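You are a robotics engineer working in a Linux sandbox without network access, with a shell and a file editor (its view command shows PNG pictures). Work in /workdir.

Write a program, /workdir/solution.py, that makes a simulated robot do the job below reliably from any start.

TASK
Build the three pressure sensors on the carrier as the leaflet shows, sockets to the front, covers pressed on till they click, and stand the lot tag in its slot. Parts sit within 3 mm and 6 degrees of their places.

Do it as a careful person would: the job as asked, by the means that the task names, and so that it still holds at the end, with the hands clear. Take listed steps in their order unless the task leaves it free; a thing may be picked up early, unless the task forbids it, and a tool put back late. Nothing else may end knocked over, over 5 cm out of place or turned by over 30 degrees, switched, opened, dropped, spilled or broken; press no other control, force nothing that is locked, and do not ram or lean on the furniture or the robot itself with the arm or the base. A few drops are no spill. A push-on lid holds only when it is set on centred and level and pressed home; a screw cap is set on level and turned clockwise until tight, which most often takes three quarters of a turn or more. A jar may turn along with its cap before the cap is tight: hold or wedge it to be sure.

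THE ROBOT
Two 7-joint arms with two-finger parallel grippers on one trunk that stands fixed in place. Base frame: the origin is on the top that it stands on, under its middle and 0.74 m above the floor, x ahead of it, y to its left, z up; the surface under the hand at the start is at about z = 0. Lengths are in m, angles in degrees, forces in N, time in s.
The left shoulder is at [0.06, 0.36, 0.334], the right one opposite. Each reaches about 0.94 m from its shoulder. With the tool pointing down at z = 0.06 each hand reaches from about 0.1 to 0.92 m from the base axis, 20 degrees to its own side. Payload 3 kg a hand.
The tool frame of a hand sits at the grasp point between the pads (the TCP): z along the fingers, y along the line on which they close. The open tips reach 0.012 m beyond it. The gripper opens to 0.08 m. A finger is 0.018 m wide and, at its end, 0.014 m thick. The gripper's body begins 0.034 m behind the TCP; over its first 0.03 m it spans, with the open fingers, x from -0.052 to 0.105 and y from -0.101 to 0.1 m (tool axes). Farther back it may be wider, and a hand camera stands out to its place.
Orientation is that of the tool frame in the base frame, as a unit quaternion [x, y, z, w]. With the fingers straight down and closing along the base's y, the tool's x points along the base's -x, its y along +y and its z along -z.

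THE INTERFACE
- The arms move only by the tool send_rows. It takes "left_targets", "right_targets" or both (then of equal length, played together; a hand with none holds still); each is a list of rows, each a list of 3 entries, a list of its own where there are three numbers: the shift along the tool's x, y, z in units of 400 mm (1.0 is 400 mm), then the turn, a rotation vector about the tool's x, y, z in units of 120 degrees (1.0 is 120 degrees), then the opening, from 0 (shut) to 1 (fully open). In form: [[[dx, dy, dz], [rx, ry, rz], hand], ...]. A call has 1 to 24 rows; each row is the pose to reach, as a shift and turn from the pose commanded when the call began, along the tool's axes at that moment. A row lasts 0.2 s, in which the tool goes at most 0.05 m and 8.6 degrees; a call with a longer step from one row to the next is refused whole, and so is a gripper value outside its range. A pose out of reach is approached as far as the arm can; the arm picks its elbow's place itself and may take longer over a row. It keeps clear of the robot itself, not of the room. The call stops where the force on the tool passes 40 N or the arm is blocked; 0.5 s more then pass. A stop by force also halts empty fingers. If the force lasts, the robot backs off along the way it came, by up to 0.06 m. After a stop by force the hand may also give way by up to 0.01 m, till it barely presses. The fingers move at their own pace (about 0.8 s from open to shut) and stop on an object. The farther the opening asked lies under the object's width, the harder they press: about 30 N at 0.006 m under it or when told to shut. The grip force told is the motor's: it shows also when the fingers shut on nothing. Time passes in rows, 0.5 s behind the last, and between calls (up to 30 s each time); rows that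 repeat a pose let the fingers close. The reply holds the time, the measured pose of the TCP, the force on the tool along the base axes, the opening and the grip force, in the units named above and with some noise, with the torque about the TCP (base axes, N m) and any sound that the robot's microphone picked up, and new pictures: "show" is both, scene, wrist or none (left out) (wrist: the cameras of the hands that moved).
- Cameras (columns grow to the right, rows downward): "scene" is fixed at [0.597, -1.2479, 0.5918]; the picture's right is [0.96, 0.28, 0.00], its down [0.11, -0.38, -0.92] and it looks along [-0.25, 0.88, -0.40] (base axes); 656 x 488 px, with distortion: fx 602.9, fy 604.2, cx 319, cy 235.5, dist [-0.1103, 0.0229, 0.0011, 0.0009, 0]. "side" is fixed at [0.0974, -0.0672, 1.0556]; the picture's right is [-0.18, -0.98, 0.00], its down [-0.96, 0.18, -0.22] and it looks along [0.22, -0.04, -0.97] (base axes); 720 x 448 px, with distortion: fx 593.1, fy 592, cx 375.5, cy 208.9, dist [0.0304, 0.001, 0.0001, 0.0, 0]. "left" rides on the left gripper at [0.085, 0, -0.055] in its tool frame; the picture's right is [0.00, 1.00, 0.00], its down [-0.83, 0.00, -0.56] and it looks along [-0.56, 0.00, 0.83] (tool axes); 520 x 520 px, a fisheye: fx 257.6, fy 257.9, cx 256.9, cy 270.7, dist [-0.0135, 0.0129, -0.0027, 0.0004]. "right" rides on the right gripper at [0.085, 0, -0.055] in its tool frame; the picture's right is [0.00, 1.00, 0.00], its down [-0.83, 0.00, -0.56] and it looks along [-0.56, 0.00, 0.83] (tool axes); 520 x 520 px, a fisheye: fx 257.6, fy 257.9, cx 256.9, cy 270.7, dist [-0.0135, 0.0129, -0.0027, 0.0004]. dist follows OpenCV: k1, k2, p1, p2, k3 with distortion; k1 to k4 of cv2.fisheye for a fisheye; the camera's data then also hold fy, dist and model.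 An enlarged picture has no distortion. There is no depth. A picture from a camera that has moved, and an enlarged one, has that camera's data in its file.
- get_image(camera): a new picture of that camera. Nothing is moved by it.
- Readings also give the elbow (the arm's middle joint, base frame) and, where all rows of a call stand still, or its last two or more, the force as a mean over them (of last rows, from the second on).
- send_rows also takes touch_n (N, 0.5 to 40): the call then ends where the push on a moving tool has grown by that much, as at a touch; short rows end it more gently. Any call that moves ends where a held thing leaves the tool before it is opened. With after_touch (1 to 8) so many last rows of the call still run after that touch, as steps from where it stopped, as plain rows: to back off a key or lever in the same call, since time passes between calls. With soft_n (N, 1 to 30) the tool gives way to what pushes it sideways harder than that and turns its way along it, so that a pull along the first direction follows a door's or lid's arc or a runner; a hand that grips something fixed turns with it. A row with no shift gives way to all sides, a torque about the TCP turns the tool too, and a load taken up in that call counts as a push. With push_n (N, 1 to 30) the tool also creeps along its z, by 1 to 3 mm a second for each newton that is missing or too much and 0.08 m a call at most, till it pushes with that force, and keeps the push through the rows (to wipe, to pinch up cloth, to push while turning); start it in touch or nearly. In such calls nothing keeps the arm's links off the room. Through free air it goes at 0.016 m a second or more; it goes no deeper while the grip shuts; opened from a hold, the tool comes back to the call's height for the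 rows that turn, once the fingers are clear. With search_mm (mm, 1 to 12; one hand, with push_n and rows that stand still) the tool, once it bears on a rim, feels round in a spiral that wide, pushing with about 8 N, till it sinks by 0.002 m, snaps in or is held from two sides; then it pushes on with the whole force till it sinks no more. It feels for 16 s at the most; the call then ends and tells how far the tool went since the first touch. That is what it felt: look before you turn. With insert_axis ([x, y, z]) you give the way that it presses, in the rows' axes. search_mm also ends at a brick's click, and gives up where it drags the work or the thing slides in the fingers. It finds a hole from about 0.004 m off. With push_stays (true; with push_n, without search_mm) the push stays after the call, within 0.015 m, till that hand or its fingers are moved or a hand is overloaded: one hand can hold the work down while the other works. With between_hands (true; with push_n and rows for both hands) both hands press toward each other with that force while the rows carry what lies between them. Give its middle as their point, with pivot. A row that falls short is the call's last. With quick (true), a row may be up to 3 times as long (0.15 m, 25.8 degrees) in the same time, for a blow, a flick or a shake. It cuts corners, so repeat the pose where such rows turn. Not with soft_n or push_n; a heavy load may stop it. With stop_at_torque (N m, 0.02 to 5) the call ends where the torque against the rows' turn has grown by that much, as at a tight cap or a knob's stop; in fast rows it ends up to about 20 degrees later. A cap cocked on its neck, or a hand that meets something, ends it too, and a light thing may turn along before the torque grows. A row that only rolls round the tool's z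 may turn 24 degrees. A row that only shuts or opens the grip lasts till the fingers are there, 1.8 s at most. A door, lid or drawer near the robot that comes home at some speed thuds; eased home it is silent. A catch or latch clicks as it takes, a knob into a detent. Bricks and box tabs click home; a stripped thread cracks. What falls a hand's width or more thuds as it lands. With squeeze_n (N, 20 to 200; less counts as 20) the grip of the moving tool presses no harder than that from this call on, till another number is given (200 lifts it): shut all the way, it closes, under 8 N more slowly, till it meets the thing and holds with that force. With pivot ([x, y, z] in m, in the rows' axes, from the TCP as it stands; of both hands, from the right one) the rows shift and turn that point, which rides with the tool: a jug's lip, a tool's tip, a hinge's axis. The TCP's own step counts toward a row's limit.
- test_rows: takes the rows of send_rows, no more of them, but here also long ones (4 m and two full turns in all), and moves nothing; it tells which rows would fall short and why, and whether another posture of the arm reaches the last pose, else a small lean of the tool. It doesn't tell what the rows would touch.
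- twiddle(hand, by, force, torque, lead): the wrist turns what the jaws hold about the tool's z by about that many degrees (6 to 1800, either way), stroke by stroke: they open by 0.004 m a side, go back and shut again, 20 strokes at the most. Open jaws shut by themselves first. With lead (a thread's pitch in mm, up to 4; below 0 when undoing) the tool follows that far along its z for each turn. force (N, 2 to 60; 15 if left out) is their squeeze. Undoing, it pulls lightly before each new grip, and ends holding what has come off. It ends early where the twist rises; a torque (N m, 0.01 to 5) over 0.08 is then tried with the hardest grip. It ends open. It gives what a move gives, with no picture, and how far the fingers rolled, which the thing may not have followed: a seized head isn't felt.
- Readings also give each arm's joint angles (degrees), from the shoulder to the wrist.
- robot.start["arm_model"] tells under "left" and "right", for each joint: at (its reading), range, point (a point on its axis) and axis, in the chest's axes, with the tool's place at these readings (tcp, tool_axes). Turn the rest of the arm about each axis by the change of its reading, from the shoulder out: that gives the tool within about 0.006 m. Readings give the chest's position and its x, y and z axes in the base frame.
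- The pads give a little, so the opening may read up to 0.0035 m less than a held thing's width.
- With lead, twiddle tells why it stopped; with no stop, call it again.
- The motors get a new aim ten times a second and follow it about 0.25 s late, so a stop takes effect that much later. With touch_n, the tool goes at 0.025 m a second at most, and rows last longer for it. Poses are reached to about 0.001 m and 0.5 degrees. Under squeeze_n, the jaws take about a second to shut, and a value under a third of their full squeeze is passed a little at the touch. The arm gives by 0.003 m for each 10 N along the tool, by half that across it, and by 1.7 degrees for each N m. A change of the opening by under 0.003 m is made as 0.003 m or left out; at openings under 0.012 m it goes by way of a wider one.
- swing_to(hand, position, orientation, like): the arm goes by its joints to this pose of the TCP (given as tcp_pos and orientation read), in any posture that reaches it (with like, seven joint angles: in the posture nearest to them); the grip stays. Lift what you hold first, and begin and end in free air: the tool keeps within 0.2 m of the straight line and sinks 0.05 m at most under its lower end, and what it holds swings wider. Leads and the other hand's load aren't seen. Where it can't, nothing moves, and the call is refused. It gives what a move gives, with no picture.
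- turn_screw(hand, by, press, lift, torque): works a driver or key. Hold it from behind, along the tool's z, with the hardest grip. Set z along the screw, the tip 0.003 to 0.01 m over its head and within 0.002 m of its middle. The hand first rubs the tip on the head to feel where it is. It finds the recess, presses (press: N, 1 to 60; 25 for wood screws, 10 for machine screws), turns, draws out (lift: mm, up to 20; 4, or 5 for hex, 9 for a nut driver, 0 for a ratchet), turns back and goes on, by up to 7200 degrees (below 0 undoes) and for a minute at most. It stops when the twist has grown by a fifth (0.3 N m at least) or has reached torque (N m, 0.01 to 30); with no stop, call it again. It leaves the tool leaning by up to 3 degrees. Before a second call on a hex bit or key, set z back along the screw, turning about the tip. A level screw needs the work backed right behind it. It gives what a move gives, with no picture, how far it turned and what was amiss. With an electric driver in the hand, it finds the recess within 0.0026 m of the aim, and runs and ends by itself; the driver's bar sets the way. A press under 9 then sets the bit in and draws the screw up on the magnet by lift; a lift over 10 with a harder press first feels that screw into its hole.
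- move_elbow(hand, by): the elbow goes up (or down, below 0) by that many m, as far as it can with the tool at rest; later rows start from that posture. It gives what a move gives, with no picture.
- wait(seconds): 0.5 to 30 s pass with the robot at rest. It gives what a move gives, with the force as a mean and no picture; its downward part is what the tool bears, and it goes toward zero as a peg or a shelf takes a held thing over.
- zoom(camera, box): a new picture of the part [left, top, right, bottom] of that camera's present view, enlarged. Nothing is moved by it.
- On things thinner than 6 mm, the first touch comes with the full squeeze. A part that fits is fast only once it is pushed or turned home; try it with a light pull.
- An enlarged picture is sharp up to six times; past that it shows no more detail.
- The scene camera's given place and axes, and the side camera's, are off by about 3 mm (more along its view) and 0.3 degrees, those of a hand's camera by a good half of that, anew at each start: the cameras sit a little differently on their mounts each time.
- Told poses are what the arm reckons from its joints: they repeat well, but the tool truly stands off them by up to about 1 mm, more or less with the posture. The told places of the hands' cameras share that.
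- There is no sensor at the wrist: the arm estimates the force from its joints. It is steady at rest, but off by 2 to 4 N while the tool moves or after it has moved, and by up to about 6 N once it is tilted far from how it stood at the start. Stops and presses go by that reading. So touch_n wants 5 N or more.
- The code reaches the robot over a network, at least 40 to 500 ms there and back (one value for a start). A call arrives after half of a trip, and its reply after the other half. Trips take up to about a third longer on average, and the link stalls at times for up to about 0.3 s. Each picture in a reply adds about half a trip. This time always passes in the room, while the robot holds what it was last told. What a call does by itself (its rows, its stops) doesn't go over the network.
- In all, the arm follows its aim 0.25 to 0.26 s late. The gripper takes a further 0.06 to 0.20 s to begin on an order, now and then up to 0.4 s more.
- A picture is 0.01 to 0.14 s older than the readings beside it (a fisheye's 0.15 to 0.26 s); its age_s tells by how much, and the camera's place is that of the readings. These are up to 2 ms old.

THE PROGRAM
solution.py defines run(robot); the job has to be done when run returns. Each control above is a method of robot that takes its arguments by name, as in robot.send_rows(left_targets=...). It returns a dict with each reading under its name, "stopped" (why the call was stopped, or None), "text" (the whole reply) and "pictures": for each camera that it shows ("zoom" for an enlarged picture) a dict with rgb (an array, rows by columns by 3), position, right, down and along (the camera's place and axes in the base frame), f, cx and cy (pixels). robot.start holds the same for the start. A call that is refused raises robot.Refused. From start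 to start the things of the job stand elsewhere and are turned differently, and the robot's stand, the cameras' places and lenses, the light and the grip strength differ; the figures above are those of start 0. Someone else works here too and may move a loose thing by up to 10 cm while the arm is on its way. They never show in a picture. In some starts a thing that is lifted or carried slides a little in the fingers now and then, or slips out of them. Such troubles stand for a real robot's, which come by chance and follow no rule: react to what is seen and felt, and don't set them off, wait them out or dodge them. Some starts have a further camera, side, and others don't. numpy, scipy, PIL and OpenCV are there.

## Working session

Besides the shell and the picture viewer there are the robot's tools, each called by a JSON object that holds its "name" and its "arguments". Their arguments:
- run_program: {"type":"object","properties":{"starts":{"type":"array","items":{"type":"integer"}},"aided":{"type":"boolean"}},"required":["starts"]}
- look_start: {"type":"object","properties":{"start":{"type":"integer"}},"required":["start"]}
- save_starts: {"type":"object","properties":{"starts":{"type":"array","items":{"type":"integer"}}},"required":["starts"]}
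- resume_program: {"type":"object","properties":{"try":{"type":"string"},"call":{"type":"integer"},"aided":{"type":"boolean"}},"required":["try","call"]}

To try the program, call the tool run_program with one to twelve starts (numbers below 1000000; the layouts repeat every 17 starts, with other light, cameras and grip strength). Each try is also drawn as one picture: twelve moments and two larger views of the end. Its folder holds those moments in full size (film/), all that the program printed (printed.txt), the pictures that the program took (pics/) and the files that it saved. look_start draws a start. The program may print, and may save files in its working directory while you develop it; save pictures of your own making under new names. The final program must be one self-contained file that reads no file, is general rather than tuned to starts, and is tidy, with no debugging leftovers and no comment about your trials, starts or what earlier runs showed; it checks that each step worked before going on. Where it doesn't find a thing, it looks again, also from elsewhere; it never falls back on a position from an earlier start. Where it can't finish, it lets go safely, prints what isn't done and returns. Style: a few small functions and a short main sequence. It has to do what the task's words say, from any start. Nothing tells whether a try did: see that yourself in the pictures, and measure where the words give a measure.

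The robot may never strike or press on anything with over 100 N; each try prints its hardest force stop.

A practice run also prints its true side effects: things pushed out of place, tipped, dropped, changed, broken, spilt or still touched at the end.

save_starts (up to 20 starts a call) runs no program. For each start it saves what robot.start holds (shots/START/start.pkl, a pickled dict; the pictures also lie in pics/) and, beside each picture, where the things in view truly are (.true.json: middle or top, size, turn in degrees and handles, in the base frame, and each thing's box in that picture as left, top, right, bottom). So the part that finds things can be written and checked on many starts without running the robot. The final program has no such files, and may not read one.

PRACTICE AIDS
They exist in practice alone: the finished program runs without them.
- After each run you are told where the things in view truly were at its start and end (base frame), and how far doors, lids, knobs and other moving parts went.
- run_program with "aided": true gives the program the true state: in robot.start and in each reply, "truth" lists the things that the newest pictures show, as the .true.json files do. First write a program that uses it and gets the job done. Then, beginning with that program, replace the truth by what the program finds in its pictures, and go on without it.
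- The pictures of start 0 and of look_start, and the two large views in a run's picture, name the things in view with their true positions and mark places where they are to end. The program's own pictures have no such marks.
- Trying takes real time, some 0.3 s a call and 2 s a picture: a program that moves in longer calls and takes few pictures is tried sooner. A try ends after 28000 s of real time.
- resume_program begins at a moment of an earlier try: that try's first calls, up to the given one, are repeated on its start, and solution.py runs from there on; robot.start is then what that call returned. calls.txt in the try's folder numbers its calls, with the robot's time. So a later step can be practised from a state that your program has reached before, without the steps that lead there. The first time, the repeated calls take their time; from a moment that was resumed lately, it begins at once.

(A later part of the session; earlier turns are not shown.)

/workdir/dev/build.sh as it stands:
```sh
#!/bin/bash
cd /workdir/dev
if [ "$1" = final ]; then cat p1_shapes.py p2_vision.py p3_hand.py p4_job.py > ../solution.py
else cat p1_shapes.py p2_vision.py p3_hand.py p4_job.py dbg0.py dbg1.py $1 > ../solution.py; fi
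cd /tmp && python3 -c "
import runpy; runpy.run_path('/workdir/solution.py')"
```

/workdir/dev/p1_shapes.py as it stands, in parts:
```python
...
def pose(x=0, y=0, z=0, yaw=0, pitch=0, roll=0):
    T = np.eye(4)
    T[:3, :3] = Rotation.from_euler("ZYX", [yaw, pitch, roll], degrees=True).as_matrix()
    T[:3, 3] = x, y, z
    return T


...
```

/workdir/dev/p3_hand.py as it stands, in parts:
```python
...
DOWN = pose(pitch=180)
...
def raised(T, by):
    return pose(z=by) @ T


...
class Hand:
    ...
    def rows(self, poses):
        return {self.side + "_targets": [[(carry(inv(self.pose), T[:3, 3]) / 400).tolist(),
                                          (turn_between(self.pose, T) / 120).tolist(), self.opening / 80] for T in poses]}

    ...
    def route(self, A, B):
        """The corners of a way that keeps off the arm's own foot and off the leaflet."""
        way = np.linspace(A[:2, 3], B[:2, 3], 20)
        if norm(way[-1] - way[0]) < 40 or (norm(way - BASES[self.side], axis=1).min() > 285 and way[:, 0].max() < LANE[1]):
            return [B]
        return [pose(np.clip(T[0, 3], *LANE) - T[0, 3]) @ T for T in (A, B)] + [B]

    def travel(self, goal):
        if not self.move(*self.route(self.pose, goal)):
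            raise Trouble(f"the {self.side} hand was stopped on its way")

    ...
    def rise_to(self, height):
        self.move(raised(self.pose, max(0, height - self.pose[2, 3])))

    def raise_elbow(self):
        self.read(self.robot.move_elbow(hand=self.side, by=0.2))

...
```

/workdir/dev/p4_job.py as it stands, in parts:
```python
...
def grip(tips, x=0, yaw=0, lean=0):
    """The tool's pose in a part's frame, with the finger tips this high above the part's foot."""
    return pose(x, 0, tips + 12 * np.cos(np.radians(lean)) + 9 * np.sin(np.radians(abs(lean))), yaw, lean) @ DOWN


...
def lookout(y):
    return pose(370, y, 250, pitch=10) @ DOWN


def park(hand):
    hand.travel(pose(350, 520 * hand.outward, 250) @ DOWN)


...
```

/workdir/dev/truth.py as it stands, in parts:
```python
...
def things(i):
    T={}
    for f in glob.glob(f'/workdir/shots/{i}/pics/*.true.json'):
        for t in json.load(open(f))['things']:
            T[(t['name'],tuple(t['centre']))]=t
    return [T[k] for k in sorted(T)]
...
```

```bash
cd /workdir; cat runs/016_start2/log.txt | cut -c1-260 | tail -90
```

```text
203s c256     test right hand would fall short: row 3, 4, 5 (row 3: the arm would meet the robot's body; short by 0.027 m and 0.0 degrees; no clear posture reaches the last pose from here)
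203s c257     test right hand would fall short: row 3, 4, 5 (row 3: the arm would meet the robot's body; short by 0.027 m and 0.0 degrees; no clear posture reaches the last pose from here)
203s c258     test right hand would fall short: row 3, 4, 5 (row 3: the arm would meet the robot's body; short by 0.075 m and 0.0 degrees; no clear posture reaches the last pose from here)
203s c259     test right hand would fall short: row 3, 4, 5 (row 3: the arm would meet the robot's body; short by 0.072 m and 0.0 degrees; no clear posture reaches the last pose from here)
203s c259   ! choose_grip there is no way to grip it
203s c259   ! take there is no way to grip it
203s c259  took cell of the white housing w 80.1 None
212s c261     extra ['head pan, tilt: [-3.6, 65.4]']
213s c262     extra ['head pan, tilt: [-3.6, 65.4]']
214s c264  find cell of the white housing [ 193.1 -327.     6.     1.3   -0.    -0. ] 0.7 | est-true [0.1 1.  0.5] yaw 1.0 tilt 0
215s c266     test right hand would fall short: row 3, 4, 5, 6 (row 3: the arm would meet the robot's body; short by 0.157 m and 0.0 degrees; another posture of the arm reaches the last pose)
215s c267     test right hand would fall short: row 3, 4, 5, 6 (row 3: the arm would meet the robot's body; short by 0.157 m and 0.0 degrees; another posture of the arm reaches the last pose)
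215s c268     test right hand would fall short: row 3, 4, 5, 6 (row 3: the arm would meet the robot's body; short by 0.157 m and 0.0 degrees; another posture of the arm reaches the last pose)
215s c269     test right hand would fall short: row 3, 4, 5, 6 (row 3: the arm would meet the robot's body; short by 0.157 m and 0.0 degrees; another posture of the arm reaches the last pose)
215s c270     test right hand would fall short: row 3, 4, 5, 6 (row 3: the arm would meet the robot's body; short by 0.157 m and 0.0 degrees; another posture of the arm reaches the last pose)
215s c271     test right hand would fall short: row 3, 4, 5, 6 (row 3: the arm would meet the robot's body; short by 0.157 m and 0.0 degrees; another posture of the arm reaches the last pose)
215s c272     test right hand would fall short: row 2, 3, 4, 5, 6, 7 (row 2: joint 4, 7 at its end (1 is at the shoulder); short by 0.108 m and 74.0 degrees; another posture of the arm reaches the last pose)
215s c273     test right hand would fall short: row 3, 4, 5 (row 3: the arm would meet the robot's body; short by 0.157 m and 0.0 degrees; no clear posture reaches the last pose from here)
215s c274     test right hand would fall short: row 2, 3, 4, 5 (row 2: the arm would meet the robot's body; short by 0.004 m and 0.0 degrees; no clear posture reaches the last pose from here)
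215s c275     test right hand would fall short: row 2, 3, 4, 5 (row 2: the arm would meet the robot's body; short by 0.004 m and 0.0 degrees; no clear posture reaches the last pose from here)
215s c276     test right hand would fall short: row 2, 3, 4, 5 (row 2: the arm would meet the robot's body; short by 0.003 m and 1.0 degrees; no clear posture reaches the last pose from here)
215s c277     test right hand would fall short: row 2, 3, 4, 5 (row 2: the arm would meet the robot's body; short by 0.004 m and 1.0 degrees; no clear posture reaches the last pose from here)
215s c278     test right hand would fall short: row 2, 3, 4, 5 (row 2: the arm would meet the robot's body; short by 0.003 m and 1.0 degrees; no clear posture reaches the last pose from here)
215s c279     test right hand would fall short: row 3, 4, 5 (row 3: the arm would meet the robot's body; short by 0.157 m and 1.0 degrees; no clear posture reaches the last pose from here)
215s c280     test right hand would fall short: row 3, 4, 5 (row 3: the arm would meet the robot's body; short by 0.083 m and 0.0 degrees; no clear posture reaches the last pose from here; it does with the tool turned by [0.0, 15.0, 0.0] degrees abo
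215s c281     test right hand would fall short: row 3, 4, 5 (row 3: joint 4 at its end (1 is at the shoulder); short by 0.064 m and 0.0 degrees; no clear posture reaches the last pose from here)
215s c282     test right hand would fall short: row 3, 4, 5 (row 3: the arm would meet the robot's body; short by 0.083 m and 0.0 degrees; no clear posture reaches the last pose from here; it does with the tool turned by [-16.0, 26.0, 0.0] degrees a
215s c283     test right hand would fall short: row 3, 4, 5 (row 3: the arm would meet the robot's body; short by 0.124 m and 0.0 degrees; no clear posture reaches the last pose from here)
215s c284     test right hand would fall short: row 3, 4, 5 (row 3: the arm would meet the robot's body; short by 0.098 m and 0.0 degrees; no clear posture reaches the last pose from here)
215s c285     test right hand would fall short: row 3, 4, 5 (row 3: joint 4 at its end (1 is at the shoulder); short by 0.126 m and 0.0 degrees; no clear posture reaches the last pose from here)
215s c286     test right hand would fall short: row 3, 4, 5 (row 3: the arm would meet the robot's body; short by 0.137 m and 0.0 degrees; no clear posture reaches the last pose from here)
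215s c287     test right hand would fall short: row 4 (row 4: the arm would meet the robot's body; short by 0.035 m and 0.0 degrees; another posture of the arm reaches the last pose)
215s c288     test right hand would fall short: row 3, 4, 5 (row 3: the arm would meet the robot's body; short by 0.045 m and 0.0 degrees; no clear posture reaches the last pose from here; it does with the tool turned by [-22.0, 12.0, 17.0] degrees 
215s c289     test right hand would fall short: row 3, 4, 5 (row 3: the arm would meet the robot's body; short by 0.026 m and 0.0 degrees; another posture of the arm reaches the last pose)
215s c290     test right hand would fall short: row 3, 4, 5 (row 3: joint 4 at its end (1 is at the shoulder); short by 0.076 m and 0.0 degrees; no clear posture reaches the last pose from here)
215s c291     test right hand would fall short: row 3, 4, 5 (row 3: the arm would meet the robot's body; short by 0.047 m and 0.0 degrees; no clear posture reaches the last pose from here)
215s c292     test right hand would fall short: row 3, 4, 5 (row 3: joint 4 at its end (1 is at the shoulder); short by 0.107 m and 0.0 degrees; no clear posture reaches the last pose from here)
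215s c293     test right hand would fall short: row 3, 4, 5 (row 3: the arm would meet the robot's body; short by 0.087 m and 0.0 degrees; no clear posture reaches the last pose from here)
215s c294     test right hand would fall short: row 4 (row 4: the arm would meet the robot's body; short by 0.029 m and 0.0 degrees; another posture of the arm reaches the last pose)
215s c295     test right hand would fall short: row 3, 4, 5 (row 3: the arm would meet the robot's body; short by 0.013 m and 0.0 degrees; no clear posture reaches the last pose from here; it does with the tool turned by [-19.0, 10.0, 21.0] degrees 
215s c296     test right hand would fall short: row 4 (row 4: the arm would meet the robot's body; short by 0.029 m and 0.0 degrees; another posture of the arm reaches the last pose)
215s c297     test right hand would fall short: row 3, 4, 5 (row 3: the arm would meet the robot's body; short by 0.043 m and 0.0 degrees; no clear posture reaches the last pose from here)
215s c298     test right hand would fall short: row 3, 4, 5 (row 3: the arm would meet the robot's body; short by 0.023 m and 0.0 degrees; no clear posture reaches the last pose from here)
215s c299     test right hand would fall short: row 3, 4, 5 (row 3: joint 4 at its end (1 is at the shoulder); short by 0.075 m and 0.0 degrees; no clear posture reaches the last pose from here)
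215s c300     test right hand would fall short: row 3, 4, 5 (row 3: the arm would meet the robot's body; short by 0.065 m and 0.0 degrees; no clear posture reaches the last pose from here)
215s c300   ! choose_grip there is no way to grip it
215s c300   ! take there is no way to grip it
215s c300  took cell of the white housing w 80.1 None
224s c302     extra ['head pan, tilt: [-3.6, 65.4]']
225s c303     extra ['head pan, tilt: [-3.6, 65.4]']
226s c305  find cell of the white housing [ 193.  -327.     6.     8.3   -0.    -0. ] 0.71 | est-true [0.  1.  0.5] yaw 1.0 tilt 0
227s c307     test right hand would fall short: row 3, 4, 5, 6 (row 3: the arm would meet the robot's body; short by 0.157 m and 0.0 degrees; another posture of the arm reaches the last pose)
227s c308     test right hand would fall short: row 3, 4, 5, 6 (row 3: the arm would meet the robot's body; short by 0.157 m and 0.0 degrees; another posture of the arm reaches the last pose)
227s c309     test right hand would fall short: row 3, 4, 5, 6 (row 3: the arm would meet the robot's body; short by 0.157 m and 0.0 degrees; another posture of the arm reaches the last pose)
227s c310     test right hand would fall short: row 3, 4, 5, 6 (row 3: the arm would meet the robot's body; short by 0.157 m and 0.0 degrees; another posture of the arm reaches the last pose)
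227s c311     test right hand would fall short: row 3, 4, 5, 6 (row 3: the arm would meet the robot's body; short by 0.157 m and 0.0 degrees; another posture of the arm reaches the last pose)
227s c312     test right hand would fall short: row 3, 4, 5, 6 (row 3: the arm would meet the robot's body; short by 0.157 m and 0.0 degrees; another posture of the arm reaches the last pose)
227s c313     test right hand would fall short: row 2, 3, 4, 5, 6, 7 (row 2: joint 4, 7 at its end (1 is at the shoulder); short by 0.104 m and 69.0 degrees; another posture of the arm reaches the last pose)
227s c314     test right hand would fall short: row 2, 3, 4, 5 (row 2: the arm would meet the robot's body; short by 0.004 m and 0.0 degrees; no clear posture reaches the last pose from here)
227s c315     test right hand would fall short: row 2, 3, 4, 5 (row 2: the arm would meet the robot's body; short by 0.004 m and 0.0 degrees; no clear posture reaches the last pose from here)
227s c316     test right hand would fall short: row 2, 3, 4, 5 (row 2: the arm would meet the robot's body; short by 0.004 m and 1.0 degrees; no clear posture reaches the last pose from here; it does with the tool turned by [-19.0, 24.0, 0.0] degree
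227s c317     test right hand would fall short: row 2, 3, 4, 5 (row 2: the arm would meet the robot's body; short by 0.003 m and 1.0 degrees; no clear posture reaches the last pose from here)
227s c318     test right hand would fall short: row 2, 3, 4, 5 (row 2: the arm would meet the robot's body; short by 0.004 m and 1.0 degrees; no clear posture reaches the last pose from here)
227s c319     test right hand would fall short: row 2, 3, 4, 5 (row 2: the arm would meet the robot's body; short by 0.003 m and 1.0 degrees; no clear posture reaches the last pose from here)
227s c320     test right hand would fall short: row 2, 3, 4, 5 (row 2: the arm would meet the robot's body; short by 0.004 m and 1.0 degrees; no clear posture reaches the last pose from here)
227s c321     test right hand would fall short: row 3, 4, 5 (row 3: the arm would meet the robot's body; short by 0.082 m and 0.0 degrees; no clear posture reaches the last pose from here; it does with the tool turned by [-11.0, 9.0, 4.0] degrees ab
227s c322     test right hand would fall short: row 3, 4, 5 (row 3: the arm would meet the robot's body; short by 0.063 m and 0.0 degrees; no clear posture reaches the last pose from here; it does with the tool turned by [-11.0, 27.0, 7.0] degrees a
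227s c323     test right hand would fall short: row 3, 4, 5 (row 3: the arm would meet the robot's body; short by 0.086 m and 0.0 degrees; no clear posture reaches the last pose from here; it does with the tool turned by [2.0, 29.0, -7.0] degrees ab
227s c324     test right hand would fall short: row 3, 4, 5 (row 3: the arm would meet the robot's body; short by 0.116 m and 0.0 degrees; no clear posture reaches the last pose from here)
227s c325     test right hand would fall short: row 3, 4, 5 (row 3: the arm would meet the robot's body; short by 0.102 m and 0.0 degrees; no clear posture reaches the last pose from here)
227s c326     test right hand would fall short: row 3, 4, 5 (row 3: joint 4 at its end (1 is at the shoulder); short by 0.125 m and 0.0 degrees; no clear posture reaches the last pose from here)
227s c327     test right hand would fall short: row 3, 4, 5 (row 3: the arm would meet the robot's body; short by 0.146 m and 0.0 degrees; no clear posture reaches the last pose from here)
227s c328     test right hand would fall short: row 4 (row 4: the arm would meet the robot's body; short by 0.035 m and 0.0 degrees; another posture of the arm reaches the last pose)
227s c329     test right hand would fall short: row 3, 4, 5 (row 3: the arm would meet the robot's body; short by 0.039 m and 0.0 degrees; no clear posture reaches the last pose from here; it does with the tool turned by [-11.0, 5.0, 9.0] degrees ab
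227s c330     test right hand would fall short: row 4 (row 4: the arm would meet the robot's body; short by 0.047 m and 0.0 degrees; another posture of the arm reaches the last pose)
227s c331     test right hand would fall short: row 3, 4, 5 (row 3: joint 4 at its end (1 is at the shoulder); short by 0.068 m and 0.0 degrees; no clear posture reaches the last pose from here)
227s c332     test right hand would fall short: row 3, 4, 5 (row 3: the arm would meet the robot's body; short by 0.055 m and 0.0 degrees; no clear posture reaches the last pose from here)
227s c333     test right hand would fall short: row 3, 4, 5 (row 3: joint 4 at its end (1 is at the shoulder); short by 0.103 m and 0.0 degrees; no clear posture reaches the last pose from here)
227s c334     test right hand would fall short: row 3, 4, 5 (row 3: joint 4 at its end (1 is at the shoulder); short by 0.097 m and 0.0 degrees; no clear posture reaches the last pose from here)
227s c335     test right hand would fall short: row 4 (row 4: the arm would meet the robot's body; short by 0.029 m and 0.0 degrees; another posture of the arm reaches the last pose)
227s c336     test right hand would fall short: row 3, 4, 5 (row 3: the arm would meet the robot's body; short by 0.007 m and 0.0 degrees; no clear posture reaches the last pose from here; it does with the tool turned by [-10.0, 4.0, 11.0] degrees a
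227s c337     test right hand would fall short: row 4, 5 (row 4: the arm would meet the robot's body; short by 0.03 m and 0.0 degrees; no clear posture reaches the last pose from here; it does with the tool turned by [-1.0, 13.0, -8.0] degrees about
227s c338     test right hand would fall short: row 3, 4, 5 (row 3: the arm would meet the robot's body; short by 0.028 m and 0.0 degrees; no clear posture reaches the last pose from here)
227s c339     test right hand would fall short: row 3, 4, 5 (row 3: the arm would meet the robot's body; short by 0.027 m and 0.0 degrees; no clear posture reaches the last pose from here)
227s c340     test right hand would fall short: row 3, 4, 5 (row 3: the arm would meet the robot's body; short by 0.076 m and 0.0 degrees; no clear posture reaches the last pose from here)
227s c341     test right hand would fall short: row 3, 4, 5 (row 3: the arm would meet the robot's body; short by 0.072 m and 0.0 degrees; no clear posture reaches the last pose from here)
227s c341   ! choose_grip there is no way to grip it
227s c341   ! take there is no way to grip it
227s c341  took cell of the white housing w 80.1 None
227s c341 cpu 21 wall 209
```

```bash
cd /workdir; grep -n -B12 -A25 'not between' runs/016_start1/log.txt | cut -c1-240
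```

```text
32-67s c32  find white housing [277.2 337.4  -0.   -8.8   0.1  -0. ] 0.93 | est-true [-0.7 -1.5  0. ] yaw -9.0 tilt 0
33-76s c36  took white housing w 47.3 [-14.1   0.  -28.5  -0.  -15.2   0. ]
34-81s c40  load [-14.2  -0.5 -28.3  -0.5 -15.1   0.2] 0.87 w 47.3 | est-true [-0.9 -0.6  0. ] yaw -1.0 tilt 0
35-81s c40  host [284.5  44.    0.   -0.    0.   -0. ] 0.87
36-88s c43  lower True [ 0.4  0.3  0.  -0.  -0.2  0. ] F [-1.5 -0.4  2.4] True
37-91s c47  host [284.2  43.9   0.1  -0.    0.   -0. ] 0.79
38-91s c47  SEATED white housing [ 0.3  0.1  0.3 -0.1  0.1  0. ] 0.97 | est-true [-0.4 -0.9  0.4] yaw 0.0 tilt 0
39-94s c49     test left hand would fall short: row 3, 4, 5, 6 (row 3: joint 4 at its end (1 is at the shoulder); short by 0.081 m and 0.0 degrees; another posture of the arm reaches the last pose)
40-94s c50     test left hand would fall short: row 3, 7 (row 3: joint 4 at its end (1 is at the shoulder); short by 0.005 m and 0.0 degrees; another posture of the arm reaches the last pose)
41-94s c51  grip black housing [21.   0.  24.7  0.  25.   0. ] tool [229.6 471.6  24.7  33.9  25.   -0. ] 68
42-100s c54  find black housing [214.2 459.1  -0.   33.9   0.   -0. ] 0.84 | est-true [-0.6 -0.7 -0. ] yaw 34.0 tilt 0
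43-108s c58     send_rows STOP stopped in row 2 (left hand): the held thing left the tool; the commanded pose is now the measured one
44:108s c58   ! take it is not between the fingers
45-108s c58  took black housing w 0.0 [ -7.7   0.  -31.3  -0.3 -25.2   0.3]
46-113s c63  find black housing [219.7 461.9  -0.   33.7   0.   -0. ] 0.85 | est-true [-1.1 -1.9 -0. ] yaw 34.0 tilt 0
47-115s c65     test left hand would fall short: row 1, 2, 3, 4, 5 (row 1: joint 4 at its end (1 is at the shoulder); short by 0.015 m and 16.0 degrees; another posture of the arm reaches the last pose)
48-115s c66  grip black housing [21.   0.  23.9  0.  15.   0. ] tool [237.2 473.6  23.9  33.7  15.   -0. ] 68
49-119s c69  find black housing [219.6 462.2  -0.   33.7   0.   -0. ] 0.9 | est-true [-1.2 -1.7 -0. ] yaw 34.0 tilt 0
50-127s c73  took black housing w 47.5 [-13.3   0.  -28.5   0.1 -15.3  -0. ]
51-133s c77  load [-12.9  -0.8 -28.1  -0.2 -15.4   0.1] 0.94 w 47.5 | est-true [-1.2 -1.4  0.2] yaw -1.0 tilt 0
52-133s c77  host [284.5  43.9  -0.3   0.    0.   -0. ] 0.75
53-140s c80  lower True [ 0.2  0.1  0.4 -0.1  0.1  0.3] F [-3.4 -0.9  1.7] True
54-143s c84  host [284.2  44.   -0.2   0.1   0.   -0. ] 0.72
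55-143s c84  SEATED black housing [ 0.3  0.1  0.3 -0.2  0.1 -0. ] 0.96 | est-true [-0.5 -0.9  0.1] yaw 0.0 tilt 0
56-146s c86     test left hand would fall short: row 3, 4, 5, 6 (row 3: joint 4 at its end (1 is at the shoulder); short by 0.092 m and 0.0 degrees; another posture of the arm reaches the last pose)
57-146s c87     test left hand would fall short: row 3, 4, 5, 6 (row 3: joint 4 at its end (1 is at the shoulder); short by 0.04 m and 0.0 degrees; another posture of the arm reaches the last pose)
58-146s c88     test left hand would fall short: row 3, 4, 5, 6 (row 3: joint 4 at its end (1 is at the shoulder); short by 0.007 m and 0.0 degrees; another posture of the arm reaches the last pose)
59-146s c89  grip blue housing [21.  0. 25.  0. 35.  0.] tool [215.8 252.2  25.   19.9  35.   -0. ] 68
60-153s c92  find blue housing [198.8 243.1  -0.   19.9   0.   -0. ] 0.9 | est-true [-0.7 -1.3 -0. ] yaw 20.0 tilt 0
61-160s c96  took blue housing w 48.1 [ -3.1   0.  -31.8  -0.1 -35.    0. ]
62-166s c100  load [ -2.7  -0.8 -31.5  -0.4 -35.    0.2] 0.95 w 48.1 | est-true [-0.6 -1.2  0.2] yaw 0.0 tilt 0
63-166s c100  host [284.3  43.8  -0.5   0.    0.   -0. ] 0.84
64-173s c103  lower True [ 0.2 -0.3  0.6  0.1  0.4 -0.2] F [-2.3 -1.8  3.2] True
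65-176s c107  host [284.4  44.2  -0.3   0.   -0.   -0. ] 0.85
66-176s c107  SEATED blue housing [ 0.4 -0.4  0.3  0.2  0.1  0.1] 0.95 | est-true [-0.2 -0.2  0. ] yaw 0.0 tilt 0
67-183s c110     test right hand would fall short: row 3, 5, 6 (row 3: joint 4 at its end (1 is at the shoulder); short by 0.037 m and 0.0 degrees; another posture of the arm reaches the last pose)
68-183s c111     test right hand would fall short: row 3, 5, 6 (row 3: joint 4 at its end (1 is at the shoulder); short by 0.037 m and 0.0 degrees; another posture of the arm reaches the last pose)
69-183s c112     test right hand would fall short: row 3, 5, 6 (row 3: joint 4 at its end (1 is at the shoulder); short by 0.037 m and 0.0 degrees; another posture of the arm reaches the last pose)
```

```bash
cd /workdir; grep -v '    test ' runs/016_start4/log.txt | cut -c1-220 | sed -n '45,100p'; cat dev/truth.py; ls runs/016_start4 | head -80 | tr '\n' ' '
```

```text
117s c70  load [ -9.7  -1.  -31.   -0.4 -24.9  -0.4] 0.97 w 47.9 | est-true [ 0.8 -1.7 -0. ] yaw 0.0 tilt 0
117s c70  host [285.6  -6.5   0.2   0.1   0.    0. ] 0.84
123s c73  lower True [ 0.3 -0.1  0.2  0.1  0.1 -0.1] F [0.7 0.4 2.5] True
126s c77  host [285.7  -6.4  -0.1   0.1   0.   -0. ] 0.8
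126s c77  SEATED black housing [ 0.4 -0.5  0.1 -0.  -0.  -0.2] 0.96 | est-true [ 1.2 -1.8  0. ] yaw 0.0 tilt 0
128s c81  grip blue housing [21.   0.  24.7  0.  25.   0. ] tool [159.9 131.8  24.7  29.7  25.   -0. ] 68
134s c84  find blue housing [146.1 121.3  -0.1  30.1   0.   -0.1] 0.83 | est-true [ 1.  -1.2 -0.1] yaw 30.0 tilt 0
141s c88  took blue housing w 47.9 [ -9.3   0.  -31.    0.1 -24.9  -0.2]
146s c92  load [ -8.4  -0.9 -30.5  -0.5 -24.8  -0. ] 0.94 w 47.9 | est-true [ 0.7 -1.6 -0.2] yaw 0.0 tilt 0
146s c92  host [285.4  -6.5  -0.3   0.2   0.   -0. ] 0.82
152s c95  lower True [ 0.   0.   0.2 -0.1 -0.   0. ] F [-1.  -0.8  1.3] True
156s c99  host [285.2  -6.3  -0.1   0.2   0.   -0. ] 0.82
156s c99  SEATED blue housing [-0.3 -0.3  0.1 -0.  -0.1 -0.1] 0.91 | est-true [ 0.2 -1.6 -0. ] yaw 0.0 tilt 0
162s c130  grip cell of the white housing [ 0.   0.  16.3  0.  45.   0. ] tool [ 195.5 -278.8   22.3    0.5   45.    -0. ] 38
172s c133  find cell of the white housing [ 192.1 -277.     6.     0.6   -0.    -0. ] 0.93 | est-true [0.1 0.  0.5] yaw 4.0 tilt 0
177s c135   ! take the fingers met something on their way down
177s c135  took cell of the white housing w 37.8 None
182s c140  find cell of the white housing [ 192.3 -276.8    6.     8.8   -0.     0. ] 0.93 | est-true [0.3 0.2 0.5] yaw 4.0 tilt 0
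183s c170  grip cell of the white housing [ 0.   0.  16.3  0.  45.   0. ] tool [ 192.3 -276.8   22.3    8.8   45.     0. ] 38
190s c173  find cell of the white housing [ 192.3 -277.1    6.    18.2   -0.     0. ] 0.9 | est-true [ 0.3 -0.1  0.5] yaw 4.0 tilt 0
194s c175   ! take the fingers met something on their way down
194s c175  took cell of the white housing w 37.4 None
199s c180  find cell of the white housing [ 192.1 -277.4    6.    28.3   -0.    -0. ] 0.91 | est-true [ 0.1 -0.4  0.5] yaw 4.0 tilt 0
200s c210  grip cell of the white housing [ 0.   0.  16.3  0.  45.   0. ] tool [ 192.1 -277.4   22.4   28.3   45.    -0. ] 38
208s c213  find cell of the white housing [ 192.1 -277.3    6.    40.    -0.    -0. ] 0.88 | est-true [ 0.1 -0.3  0.5] yaw 4.0 tilt 0
208s c237  grip cell of the white housing [ 0.   0.  16.5  0.  35.   0. ] tool [ 192.1 -277.3   22.5   70.    35.    -0. ] 38
216s c240  find cell of the white housing [ 192.4 -278.     6.    63.6   -0.    -0. ] 0.94 | est-true [ 0.4 -1.   0.5] yaw 4.0 tilt 0
223s c244  took cell of the white housing w 16.3 [  9.3   0.  -13.4  -0.3 -34.9  -0.1]
236s c251  lower True [ 0.7  0.7  0.8 -0.1  0.  -0. ] F [ 0.3  0.8 -0.9] True
240s c255  grip cell of the white housing [ 0.   0.  16.2 90.  -0.   0. ] tool [ 410.7 -139.3   17.    89.9    0.     0. ] 38
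245s c258  find cell of the white housing [ 413.3 -140.1   -0.     5.5    0.    -0. ] 0.81 | est-true [ 1.3 -1.1  0.5] yaw -58.0 tilt 0
251s c262  took cell of the white housing w 15.8 [ -0.    0.  -16.8 -90.   -0.2  -0.1]
256s c266  load [  0.2  -1.  -16.5 -90.   -0.2  -0.4] 0.84 w 15.8 | est-true [ 1.  -0.5  0.6] yaw -63.0 tilt 0
256s c266  host [286.1  84.9   8.    0.    0.1  -0.1] 0.76
262s c269  lower True [ 0.2  1.   1.4  0.2 -0.3 -0.1] F [-0.8  1.7 -0.8] True
265s c273  host [286.1  85.3   7.9   0.2   0.1  -0.1] 0.73
265s c273  SEATED cell of the white housing [ 0.1  0.9  0.   0.  -0.5 -0.8] 0.87 | est-true [ 1.2  0.3 -0.6] yaw -63.0 tilt 0
266s c309   ! choose_grip there is no way to grip it
266s c309   ! take there is no way to grip it
266s c309  took cell of the black housing w 24.9 None
277s c314  find cell of the black housing [ 200.3 -348.2    6.    -0.3   -0.    -0. ] 0.0 | est-true [ 3.3 -1.2  0.5] yaw 4.0 tilt 0
282s c317  find cell of the black housing [ 197.8 -347.3    6.    -8.9   -0.     0. ] 0.75 | est-true [ 0.8 -0.3  0.5] yaw 4.0 tilt 0
283s c353   ! choose_grip there is no way to grip it
283s c353   ! take there is no way to grip it
283s c353  took cell of the black housing w 79.8 None
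293s c358  find cell of the black housing [ 198.1 -347.4    6.    -9.3   -0.     0. ] 0.71 | est-true [ 1.1 -0.4  0.5] yaw 4.0 tilt 0
294s c394   ! choose_grip there is no way to grip it
294s c394   ! take there is no way to grip it
294s c394  took cell of the black housing w 79.8 None
304s c399  find cell of the black housing [ 198.  -347.5    6.    -9.7   -0.     0. ] 0.7 | est-true [ 1.  -0.5  0.5] yaw 4.0 tilt 0
305s c435   ! choose_grip there is no way to grip it
305s c435   ! take there is no way to grip it
305s c435  took cell of the black housing w 79.8 None
314s c440  find cell of the black housing [ 198.1 -347.4    6.   -10.    -0.     0. ] 0.7 | est-true [ 1.1 -0.4  0.5] yaw 4.0 tilt 0
316s c476   ! choose_grip there is no way to grip it
316s c476   ! take there is no way to grip it
import json,glob,pickle,numpy as np
def things(i):
    T={}
    for f in glob.glob(f'/workdir/shots/{i}/pics/*.true.json'):
        for t in json.load(open(f))['things']:
            T[(t['name'],tuple(t['centre']))]=t
    return [T[k] for k in sorted(T)]
def loadpic(path):
    import cv2
    c=json.load(open(path[:-4]+'.json'))
    c={k:(np.array(v) if isinstance(v,list) else v) for k,v in c.items()}
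    c['rgb']=cv2.imread(path)[...,::-1].copy()
    return c
calls.txt d033_find.png d041_host.png d048_host.png d048_seat.png d055_find.png d063_host.png d070_host.png d077_host.png d077_seat.png d084_find.png d092_host.png d099_host.png d099_seat.png d133_find.png d140_find.png d173_find.png d180_find.png d213_find.png d240_find.png d258_find.png d266_host.png d273_host.png d273_seat.png d317_find.png d358_find.png d399_find.png d440_find.png d481_find.png film film.png log.txt pics printed.txt solution.py 
```

```bash
cd /workdir; cat > /tmp/l.py <<'E'
import sys; sys.path.insert(0,'/workdir/dev')
import truth, numpy as np
for s in range(17):
    T=truth.things(s); out=[]
    for t in T:
        k=t['name'].split()[-1]
        if k in('cell','board','tag','holder'):
            c=np.array(t['centre'])*1000; d=c[:2]-(60,-360)
            out.append(f"{k[0]}({c[0]:.0f},{c[1]:.0f} r{np.hypot(*d):.0f}"+(f" y{t['yaw']}" if k in ('holder',) else '')+")")
    print(s,*out)
E
python3 /tmp/l.py
```

```text
0 b(409,-330 r350) t(478,-402 r420) c(329,-336 r270) c(330,-406 r274) c(332,-476 r296) b(413,-478 r372) h(388,-404 r331 y-89.0) b(411,-404 r354)
1 b(348,-199 r330) t(419,-268 r371) c(268,-207 r258) c(272,-277 r228) c(276,-347 r216) b(357,-346 r297) h(330,-274 r283 y-87.0) b(353,-272 r306)
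2 b(273,-253 r238) t(341,-326 r283) c(192,-258 r167) c(193,-328 r137) c(194,-398 r139) b(275,-401 r219) h(251,-327 r194 y-89.0) b(274,-327 r217)
3 b(299,-264 r258) t(386,-313 r329) c(223,-293 r176) c(245,-360 r185) c(267,-426 r217) b(345,-404 r288) h(300,-341 r241 y-72.0) b(322,-334 r263)
4 b(272,-267 r232) t(344,-337 r285) c(192,-277 r156) c(197,-347 r138) c(201,-416 r152) b(282,-415 r229) h(254,-343 r195 y-86.0) b(277,-341 r218)
5 b(355,-354 r295) t(443,-402 r385) c(280,-386 r222) c(304,-451 r260) c(328,-517 r311) b(405,-494 r370) h(359,-432 r308 y-70.0) b(380,-424 r326)
6 b(299,-305 r245) t(347,-393 r289) c(186,-426 r142) c(203,-358 r143) c(219,-290 r174) b(264,-449 r223) h(259,-371 r199 y-104.0) b(282,-377 r223)
7 b(353,-214 r327) t(388,-307 r332) c(225,-318 r170) c(251,-253 r219) c(276,-188 r276) b(299,-351 r239) h(305,-274 r260 y-112.0) b(326,-282 r277)
8 b(349,-251 r309) t(427,-314 r370) c(270,-268 r229) c(281,-337 r222) c(292,-406 r237) b(372,-397 r314) h(338,-328 r280 y-81.0) b(361,-324 r303)
9 b(358,-297 r305) t(391,-391 r332) c(227,-398 r171) c(254,-334 r196) c(282,-269 r240) b(300,-433 r251) h(308,-356 r248 y-113.0) b(329,-365 r269)
10 b(309,-179 r308) t(372,-257 r329) c(219,-317 r165) c(224,-247 r199) c(228,-177 r248) b(300,-326 r242) h(282,-251 r247 y-94.0) b(305,-252 r268)
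11 b(298,-372 r238) t(386,-420 r331) c(223,-403 r169) c(246,-469 r216) c(270,-535 r273) b(347,-512 r325) h(301,-450 r257 y-70.0) b(323,-442 r275)
12 b(304,-194 r295) t(397,-230 r361) c(233,-234 r214) c(265,-297 r214) c(296,-359 r236) b(370,-326 r312) h(317,-271 r272 y-63.0) b(337,-260 r294)
13 b(263,-230 r241) t(356,-266 r311) c(192,-270 r160) c(223,-332 r165) c(254,-395 r197) b(329,-362 r269) h(275,-306 r222 y-63.0) b(296,-296 r245)
14 b(410,-188 r390) t(472,-266 r423) c(319,-326 r261) c(324,-256 r284) c(329,-186 r320) b(400,-336 r341) h(382,-260 r337 y-94.0) b(405,-262 r359)
15 b(401,-202 r376) t(420,-300 r365) c(257,-284 r211) c(294,-224 r271) c(330,-164 r334) b(325,-329 r267) h(343,-254 r302 y-121.0) b(363,-266 r317)
16 b(342,-385 r283) t(426,-438 r374) c(265,-411 r211) c(284,-479 r254) c(303,-546 r306) b(382,-528 r363) h(340,-463 r298 y-74.0) b(362,-457 r317)
```

```bash
cd /workdir; python3 dev/mont.py v/a.png 3 520 0 runs/016_start4/d133_find.png runs/016_start4/d213_find.png runs/016_start4/d240_find.png runs/016_start4/d317_find.png runs/016_start4/d258_find.png runs/016_start4/d266_host.png; cat dev/mont.py; sed -n 128,140p runs/016_start4/calls.txt | cut -c1-200
```

```text
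import sys, cv2, numpy as np
def mont(ims, cols, size=None):
    if size: ims=[cv2.resize(i,(size,int(size*i.shape[0]/i.shape[1])),interpolation=cv2.INTER_AREA if size<i.shape[1] else cv2.INTER_CUBIC) for i in ims]
    h=max(i.shape[0] for i in ims); w=max(i.shape[1] for i in ims)
    rows=(len(ims)+cols-1)//cols
    out=np.zeros((rows*h,cols*w,3),np.uint8)
    for k,i in enumerate(ims):
        if i.ndim==2: i=cv2.cvtColor(i,cv2.COLOR_GRAY2BGR)
        out[k//cols*h:k//cols*h+i.shape[0],k%cols*w:k%cols*w+i.shape[1]]=i
    return out
if __name__=='__main__':
    out,cols,size,rot=sys.argv[1],int(sys.argv[2]),int(sys.argv[3]),int(sys.argv[4])
    ims=[]
    for f in sys.argv[5:]:
        i=cv2.imread(f)
        if rot: i=i[::-1,::-1].copy()
        cv2.putText(i,f.split('/')[-1][:-4],(4,14),0,0.45,(0,255,255),1)
        ims.append(i)
    cv2.imwrite(out,mont(ims,cols,size))
128 166.7 s test_rows
129 166.8 s test_rows
130 167.0 s test_rows
131 171.4 s send_rows
132 172.5 s wait
133 172.7 s get_image
134 173.9 s send_rows
135 176.6 s send_rows
136 177.7 s wait
137 178.8 s send_rows
138 180.6 s send_rows
139 181.7 s wait
140 181.8 s get_image
```

View /workdir/v/a.png

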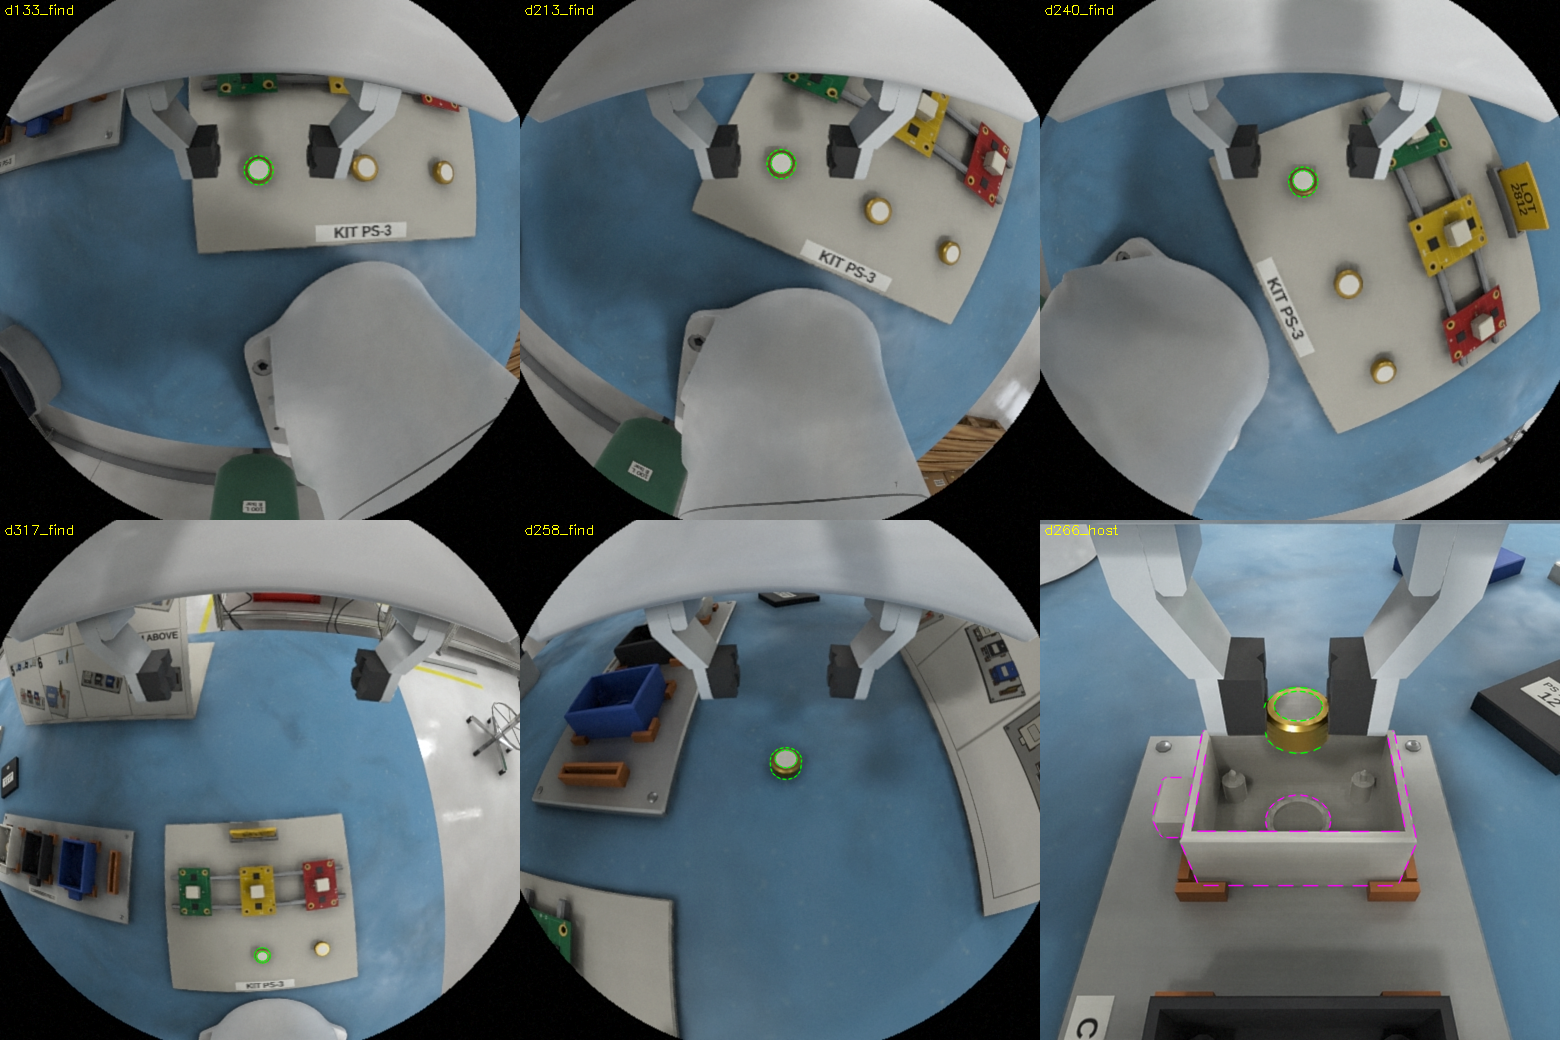

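View /workdir/runs/016_start4/film.png

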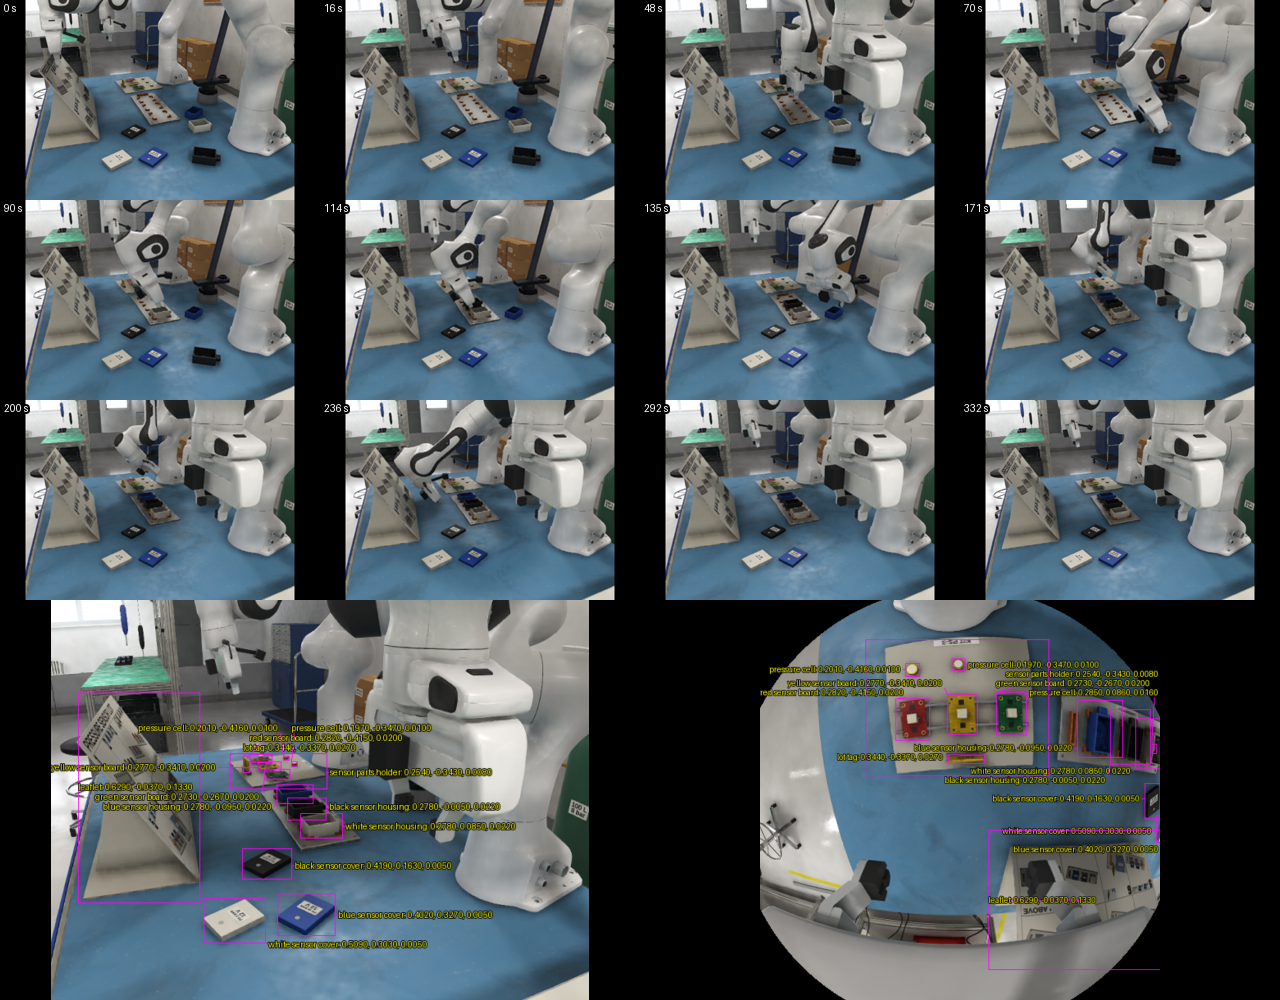

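```bash
cd /workdir; cat > dev/e11.py <<'E'

def run(robot):
    left, right = Hand(robot, "left"), Hand(robot, "right")
    def why(h,poses):
        t=robot.test_rows(**h.rows(poses))['text']
        if 'every row' in t: return 'ok'
        import re
        m=re.search(r'short by ([\d.]+) m',t)
        return ('B' if 'body' in t else 'J' if 'joint' in t else 'O' if 'other' in t.split(';')[0] else '?')+str(int(1000*float(m.group(1))))
    for h in (left,right): h.rise_to(350)
    park(left); right.travel(lookout(-370)); right.raise_elbow()
    for az in (-30,0,30):
      for r in (120,130,137,145,160,180):
        out=[]
        for lean in (25,35,45,55,65):
            T=pose(60,-360,6,az)@pose(r)@grip(2,lean=lean)
            out.append(f'{lean}:'+'/'.join(why(right,[*right.route(right.pose,raised(T,up)),T]) for up in (50,20)))
        print('R',az,r,*out)
    left.travel(pose(370,0,250)@DOWN); left.raise_elbow()
    for name,P in (('park',pose(350,-520,250)@DOWN),('side',pose(200,-800,350,-60)@DOWN),('side2',pose(60,-800,350,-90)@DOWN)):
      right.travel(P); print(name, robot.wait(seconds=.5)['right_joint angles'])
      for az in (-30,0,30):
        for r in (130,137,160,180,210):
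            out=[]
            for yaw in (-90,-120,-150,-179):
                T=pose(60,-360,6,az)@pose(r); T=pose(*T[:3,3],yaw)@grip(4.2)
                out.append(f'{yaw}:'+why(left,[pose(370,-100,120,yaw/2)@DOWN,pose(350,T[1,3],80,yaw)@DOWN,raised(T,50),T]))
            print('L',az,r,*out)
E
dev/build.sh dev/../e11.py 2>&1 | tail -1; cd dev; cat p1_shapes.py p2_vision.py p3_hand.py p4_job.py e11.py > ../solution.py
```

```text
cat: dev/../e11.py: No such file or directory
```

{"name": "run_program", "arguments": {"starts": [2]}}

```text
start 2: the program ran to its end; ended at 86 s after 373 calls; force stops 0; side effects: none; picture: runs/017_start2/film.png
truly, at the start (base frame, m): lot tag middle [0.341, -0.326, 0.027], turned -89.0 degrees; white sensor housing middle [0.211, 0.295, 0.014], turned -100.0 degrees; pressure cell middle [0.192, -0.258, 0.01], turned -89.0 degrees; red sensor board middle [0.275, -0.401, 0.02], turned -89.0 degrees; black sensor housing middle [0.212, 0.382, 0.014], turned -115.0 degrees; pressure cell middle [0.193, -0.328, 0.01], turned -89.0 degrees; green sensor board middle [0.273, -0.253, 0.02], turned -89.0 degrees; blue sensor housing middle [0.201, 0.206, 0.014], turned -116.0 degrees; pressure cell middle [0.194, -0.398, 0.01], turned -89.0 degrees; yellow sensor board middle [0.274, -0.327, 0.02], turned -89.0 degrees; white sensor cover middle [0.516, 0.383, 0.005], turned -94.0 degrees; black sensor cover middle [0.407, 0.154, 0.005], turned -82.0 degrees; blue sensor cover middle [0.4, 0.257, 0.005], turned -115.0 degrees; leaflet middle [0.588, 0.029, 0.133], turned -88.0 degrees; sensor parts holder middle [0.251, -0.327, 0.008], turned -89.0 degrees
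truly, at the end (base frame, m): lot tag middle [0.341, -0.326, 0.027], turned -89.0 degrees; white sensor housing middle [0.211, 0.295, 0.014], turned -100.0 degrees; pressure cell middle [0.192, -0.258, 0.01], turned -89.0 degrees; red sensor board middle [0.275, -0.401, 0.02], turned -89.0 degrees; black sensor housing middle [0.212, 0.382, 0.014], turned -115.0 degrees; pressure cell middle [0.193, -0.328, 0.01], turned -89.0 degrees; green sensor board middle [0.273, -0.253, 0.02], turned -89.0 degrees; blue sensor housing middle [0.201, 0.206, 0.014], turned -116.0 degrees; pressure cell middle [0.194, -0.398, 0.01], turned -89.0 degrees; yellow sensor board middle [0.274, -0.327, 0.02], turned -89.0 degrees; white sensor cover middle [0.516, 0.383, 0.005], turned -94.0 degrees; black sensor cover middle [0.407, 0.154, 0.005], turned -82.0 degrees; blue sensor cover middle [0.4, 0.257, 0.005], turned -115.0 degrees; leaflet middle [0.588, 0.029, 0.133], turned -88.0 degrees; sensor parts holder middle [0.251, -0.327, 0.008], turned -89.0 degrees
k 35:ok/ok 45:ok/ok 55:ok/ok 65:ok/ok
R 30 120 25:J45/J82 35:B35/J40 45:B30/B20 55:ok/ok 65:ok/ok
R 30 130 25:J38/B50 35:B35/J29 45:B28/B10 55:ok/ok 65:ok/ok
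R 30 137 25:J28/B43 35:B34/J22 45:B25/B12 55:ok/ok 65:ok/ok
R 30 145 25:J18/B33 35:B34/J12 45:ok/ok 55:ok/ok 65:ok/ok
R 30 160 25:B45/B17 35:ok/ok 45:ok/ok 55:ok/ok 65:ok/ok
R 30 180 25:ok/ok 35:ok/ok 45:ok/ok 55:ok/ok 65:ok/ok
park [-17.4, -33.3, -12.7, 163.1, -8.6, 50.1, -22.7]
L -30 130 -90:O53 -120:O53 -150:O53 -179:O52
L -30 137 -90:O56 -120:O56 -150:O56 -179:O56
L -30 160 -90:O68 -120:O68 -150:O68 -179:O68
L -30 180 -90:O79 -120:O79 -150:O78 -179:O78
L -30 210 -90:O93 -120:O93 -150:O93 -179:O93
L 0 130 -90:O85 -120:O80 -150:O60 -179:O50
L 0 137 -90:O77 -120:B57 -150:O48 -179:O48
L 0 160 -90:O53 -120:O33 -150:O22 -179:O22
L 0 180 -90:O35 -120:O12 -150:ok -179:ok
L 0 210 -90:ok -120:ok -150:ok -179:ok
L 30 130 -90:O78 -120:B33 -150:B33 -179:B32
L 30 137 -90:B71 -120:B20 -150:B23 -179:O43
L 30 160 -90:B43 -120:ok -150:ok -179:ok
L 30 180 -90:B17 -120:ok -150:ok -179:ok
L 30 210 -90:ok -120:ok -150:ok -179:ok
side [-41.9, -18.4, -28.3, 133.3, -9.7, 62.9, -4.7]
L -30 130 -90:?34 -120:?34 -150:?34 -179:?34
L -30 137 -90:?37 -120:?37 -150:?38 -179:?37
L -30 160 -90:?49 -120:?49 -150:?49 -179:?49
L -30 180 -90:?59 -120:?59 -150:?60 -179:?60
L -30 210 -90:?74 -120:?75 -150:?75 -179:?75
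L 0 130 -90:O100 -120:O100 -150:O90 -179:O90
L 0 137 -90:O96 -120:O86 -150:O85 -179:O86
L 0 160 -90:O65 -120:O65 -150:O64 -179:O65
L 0 180 -90:O49 -120:O49 -150:O49 -179:O37
L 0 210 -90:O20 -120:O10 -150:O9 -179:O9
L 30 130 -90:B78 -120:O49 -150:O49 -179:O49
L 30 137 -90:O84 -120:O43 -150:O42 -179:O42
L 30 160 -90:B43 -120:O21 -150:O21 -179:O21
L 30 180 -90:B17 -120:ok -150:ok -179:ok
L 30 210 -90:ok -120:ok -150:ok -179:ok
side2 [-54.2, -23.5, -32.7, 136.4, -14.2, 64.4, 11.7]
L -30 130 -90:?34 -120:?34 -150:?34 -179:?34
L -30 137 -90:?37 -120:?37 -150:?38 -179:?37
L -30 160 -90:?49 -120:?49 -150:?49 -179:?49
L -30 180 -90:?59 -120:?59 -150:?60 -179:?60
L -30 210 -90:?74 -120:?75 -150:?75 -179:?75
L 0 130 -90:O110 -120:O110 -150:O100 -179:O100
L 0 137 -90:O105 -120:O96 -150:O96 -179:O96
L 0 160 -90:O75 -120:O76 -150:O76 -179:O76
L 0 180 -90:O61 -120:O61 -150:O49 -179:O49
L 0 210 -90:O30 -120:O20 -150:O20 -179:O19
L 30 130 -90:B78 -120:O58 -150:O58 -179:O58
L 30 137 -90:O86 -120:O52 -150:O52 -179:O52
L 30 160 -90:B43 -120:O30 -150:O30 -179:O30
L 30 180 -90:B17 -120:O8 -150:O8 -179:O8
L 30 210 -90:ok -120:ok -150:ok -179:ok
```

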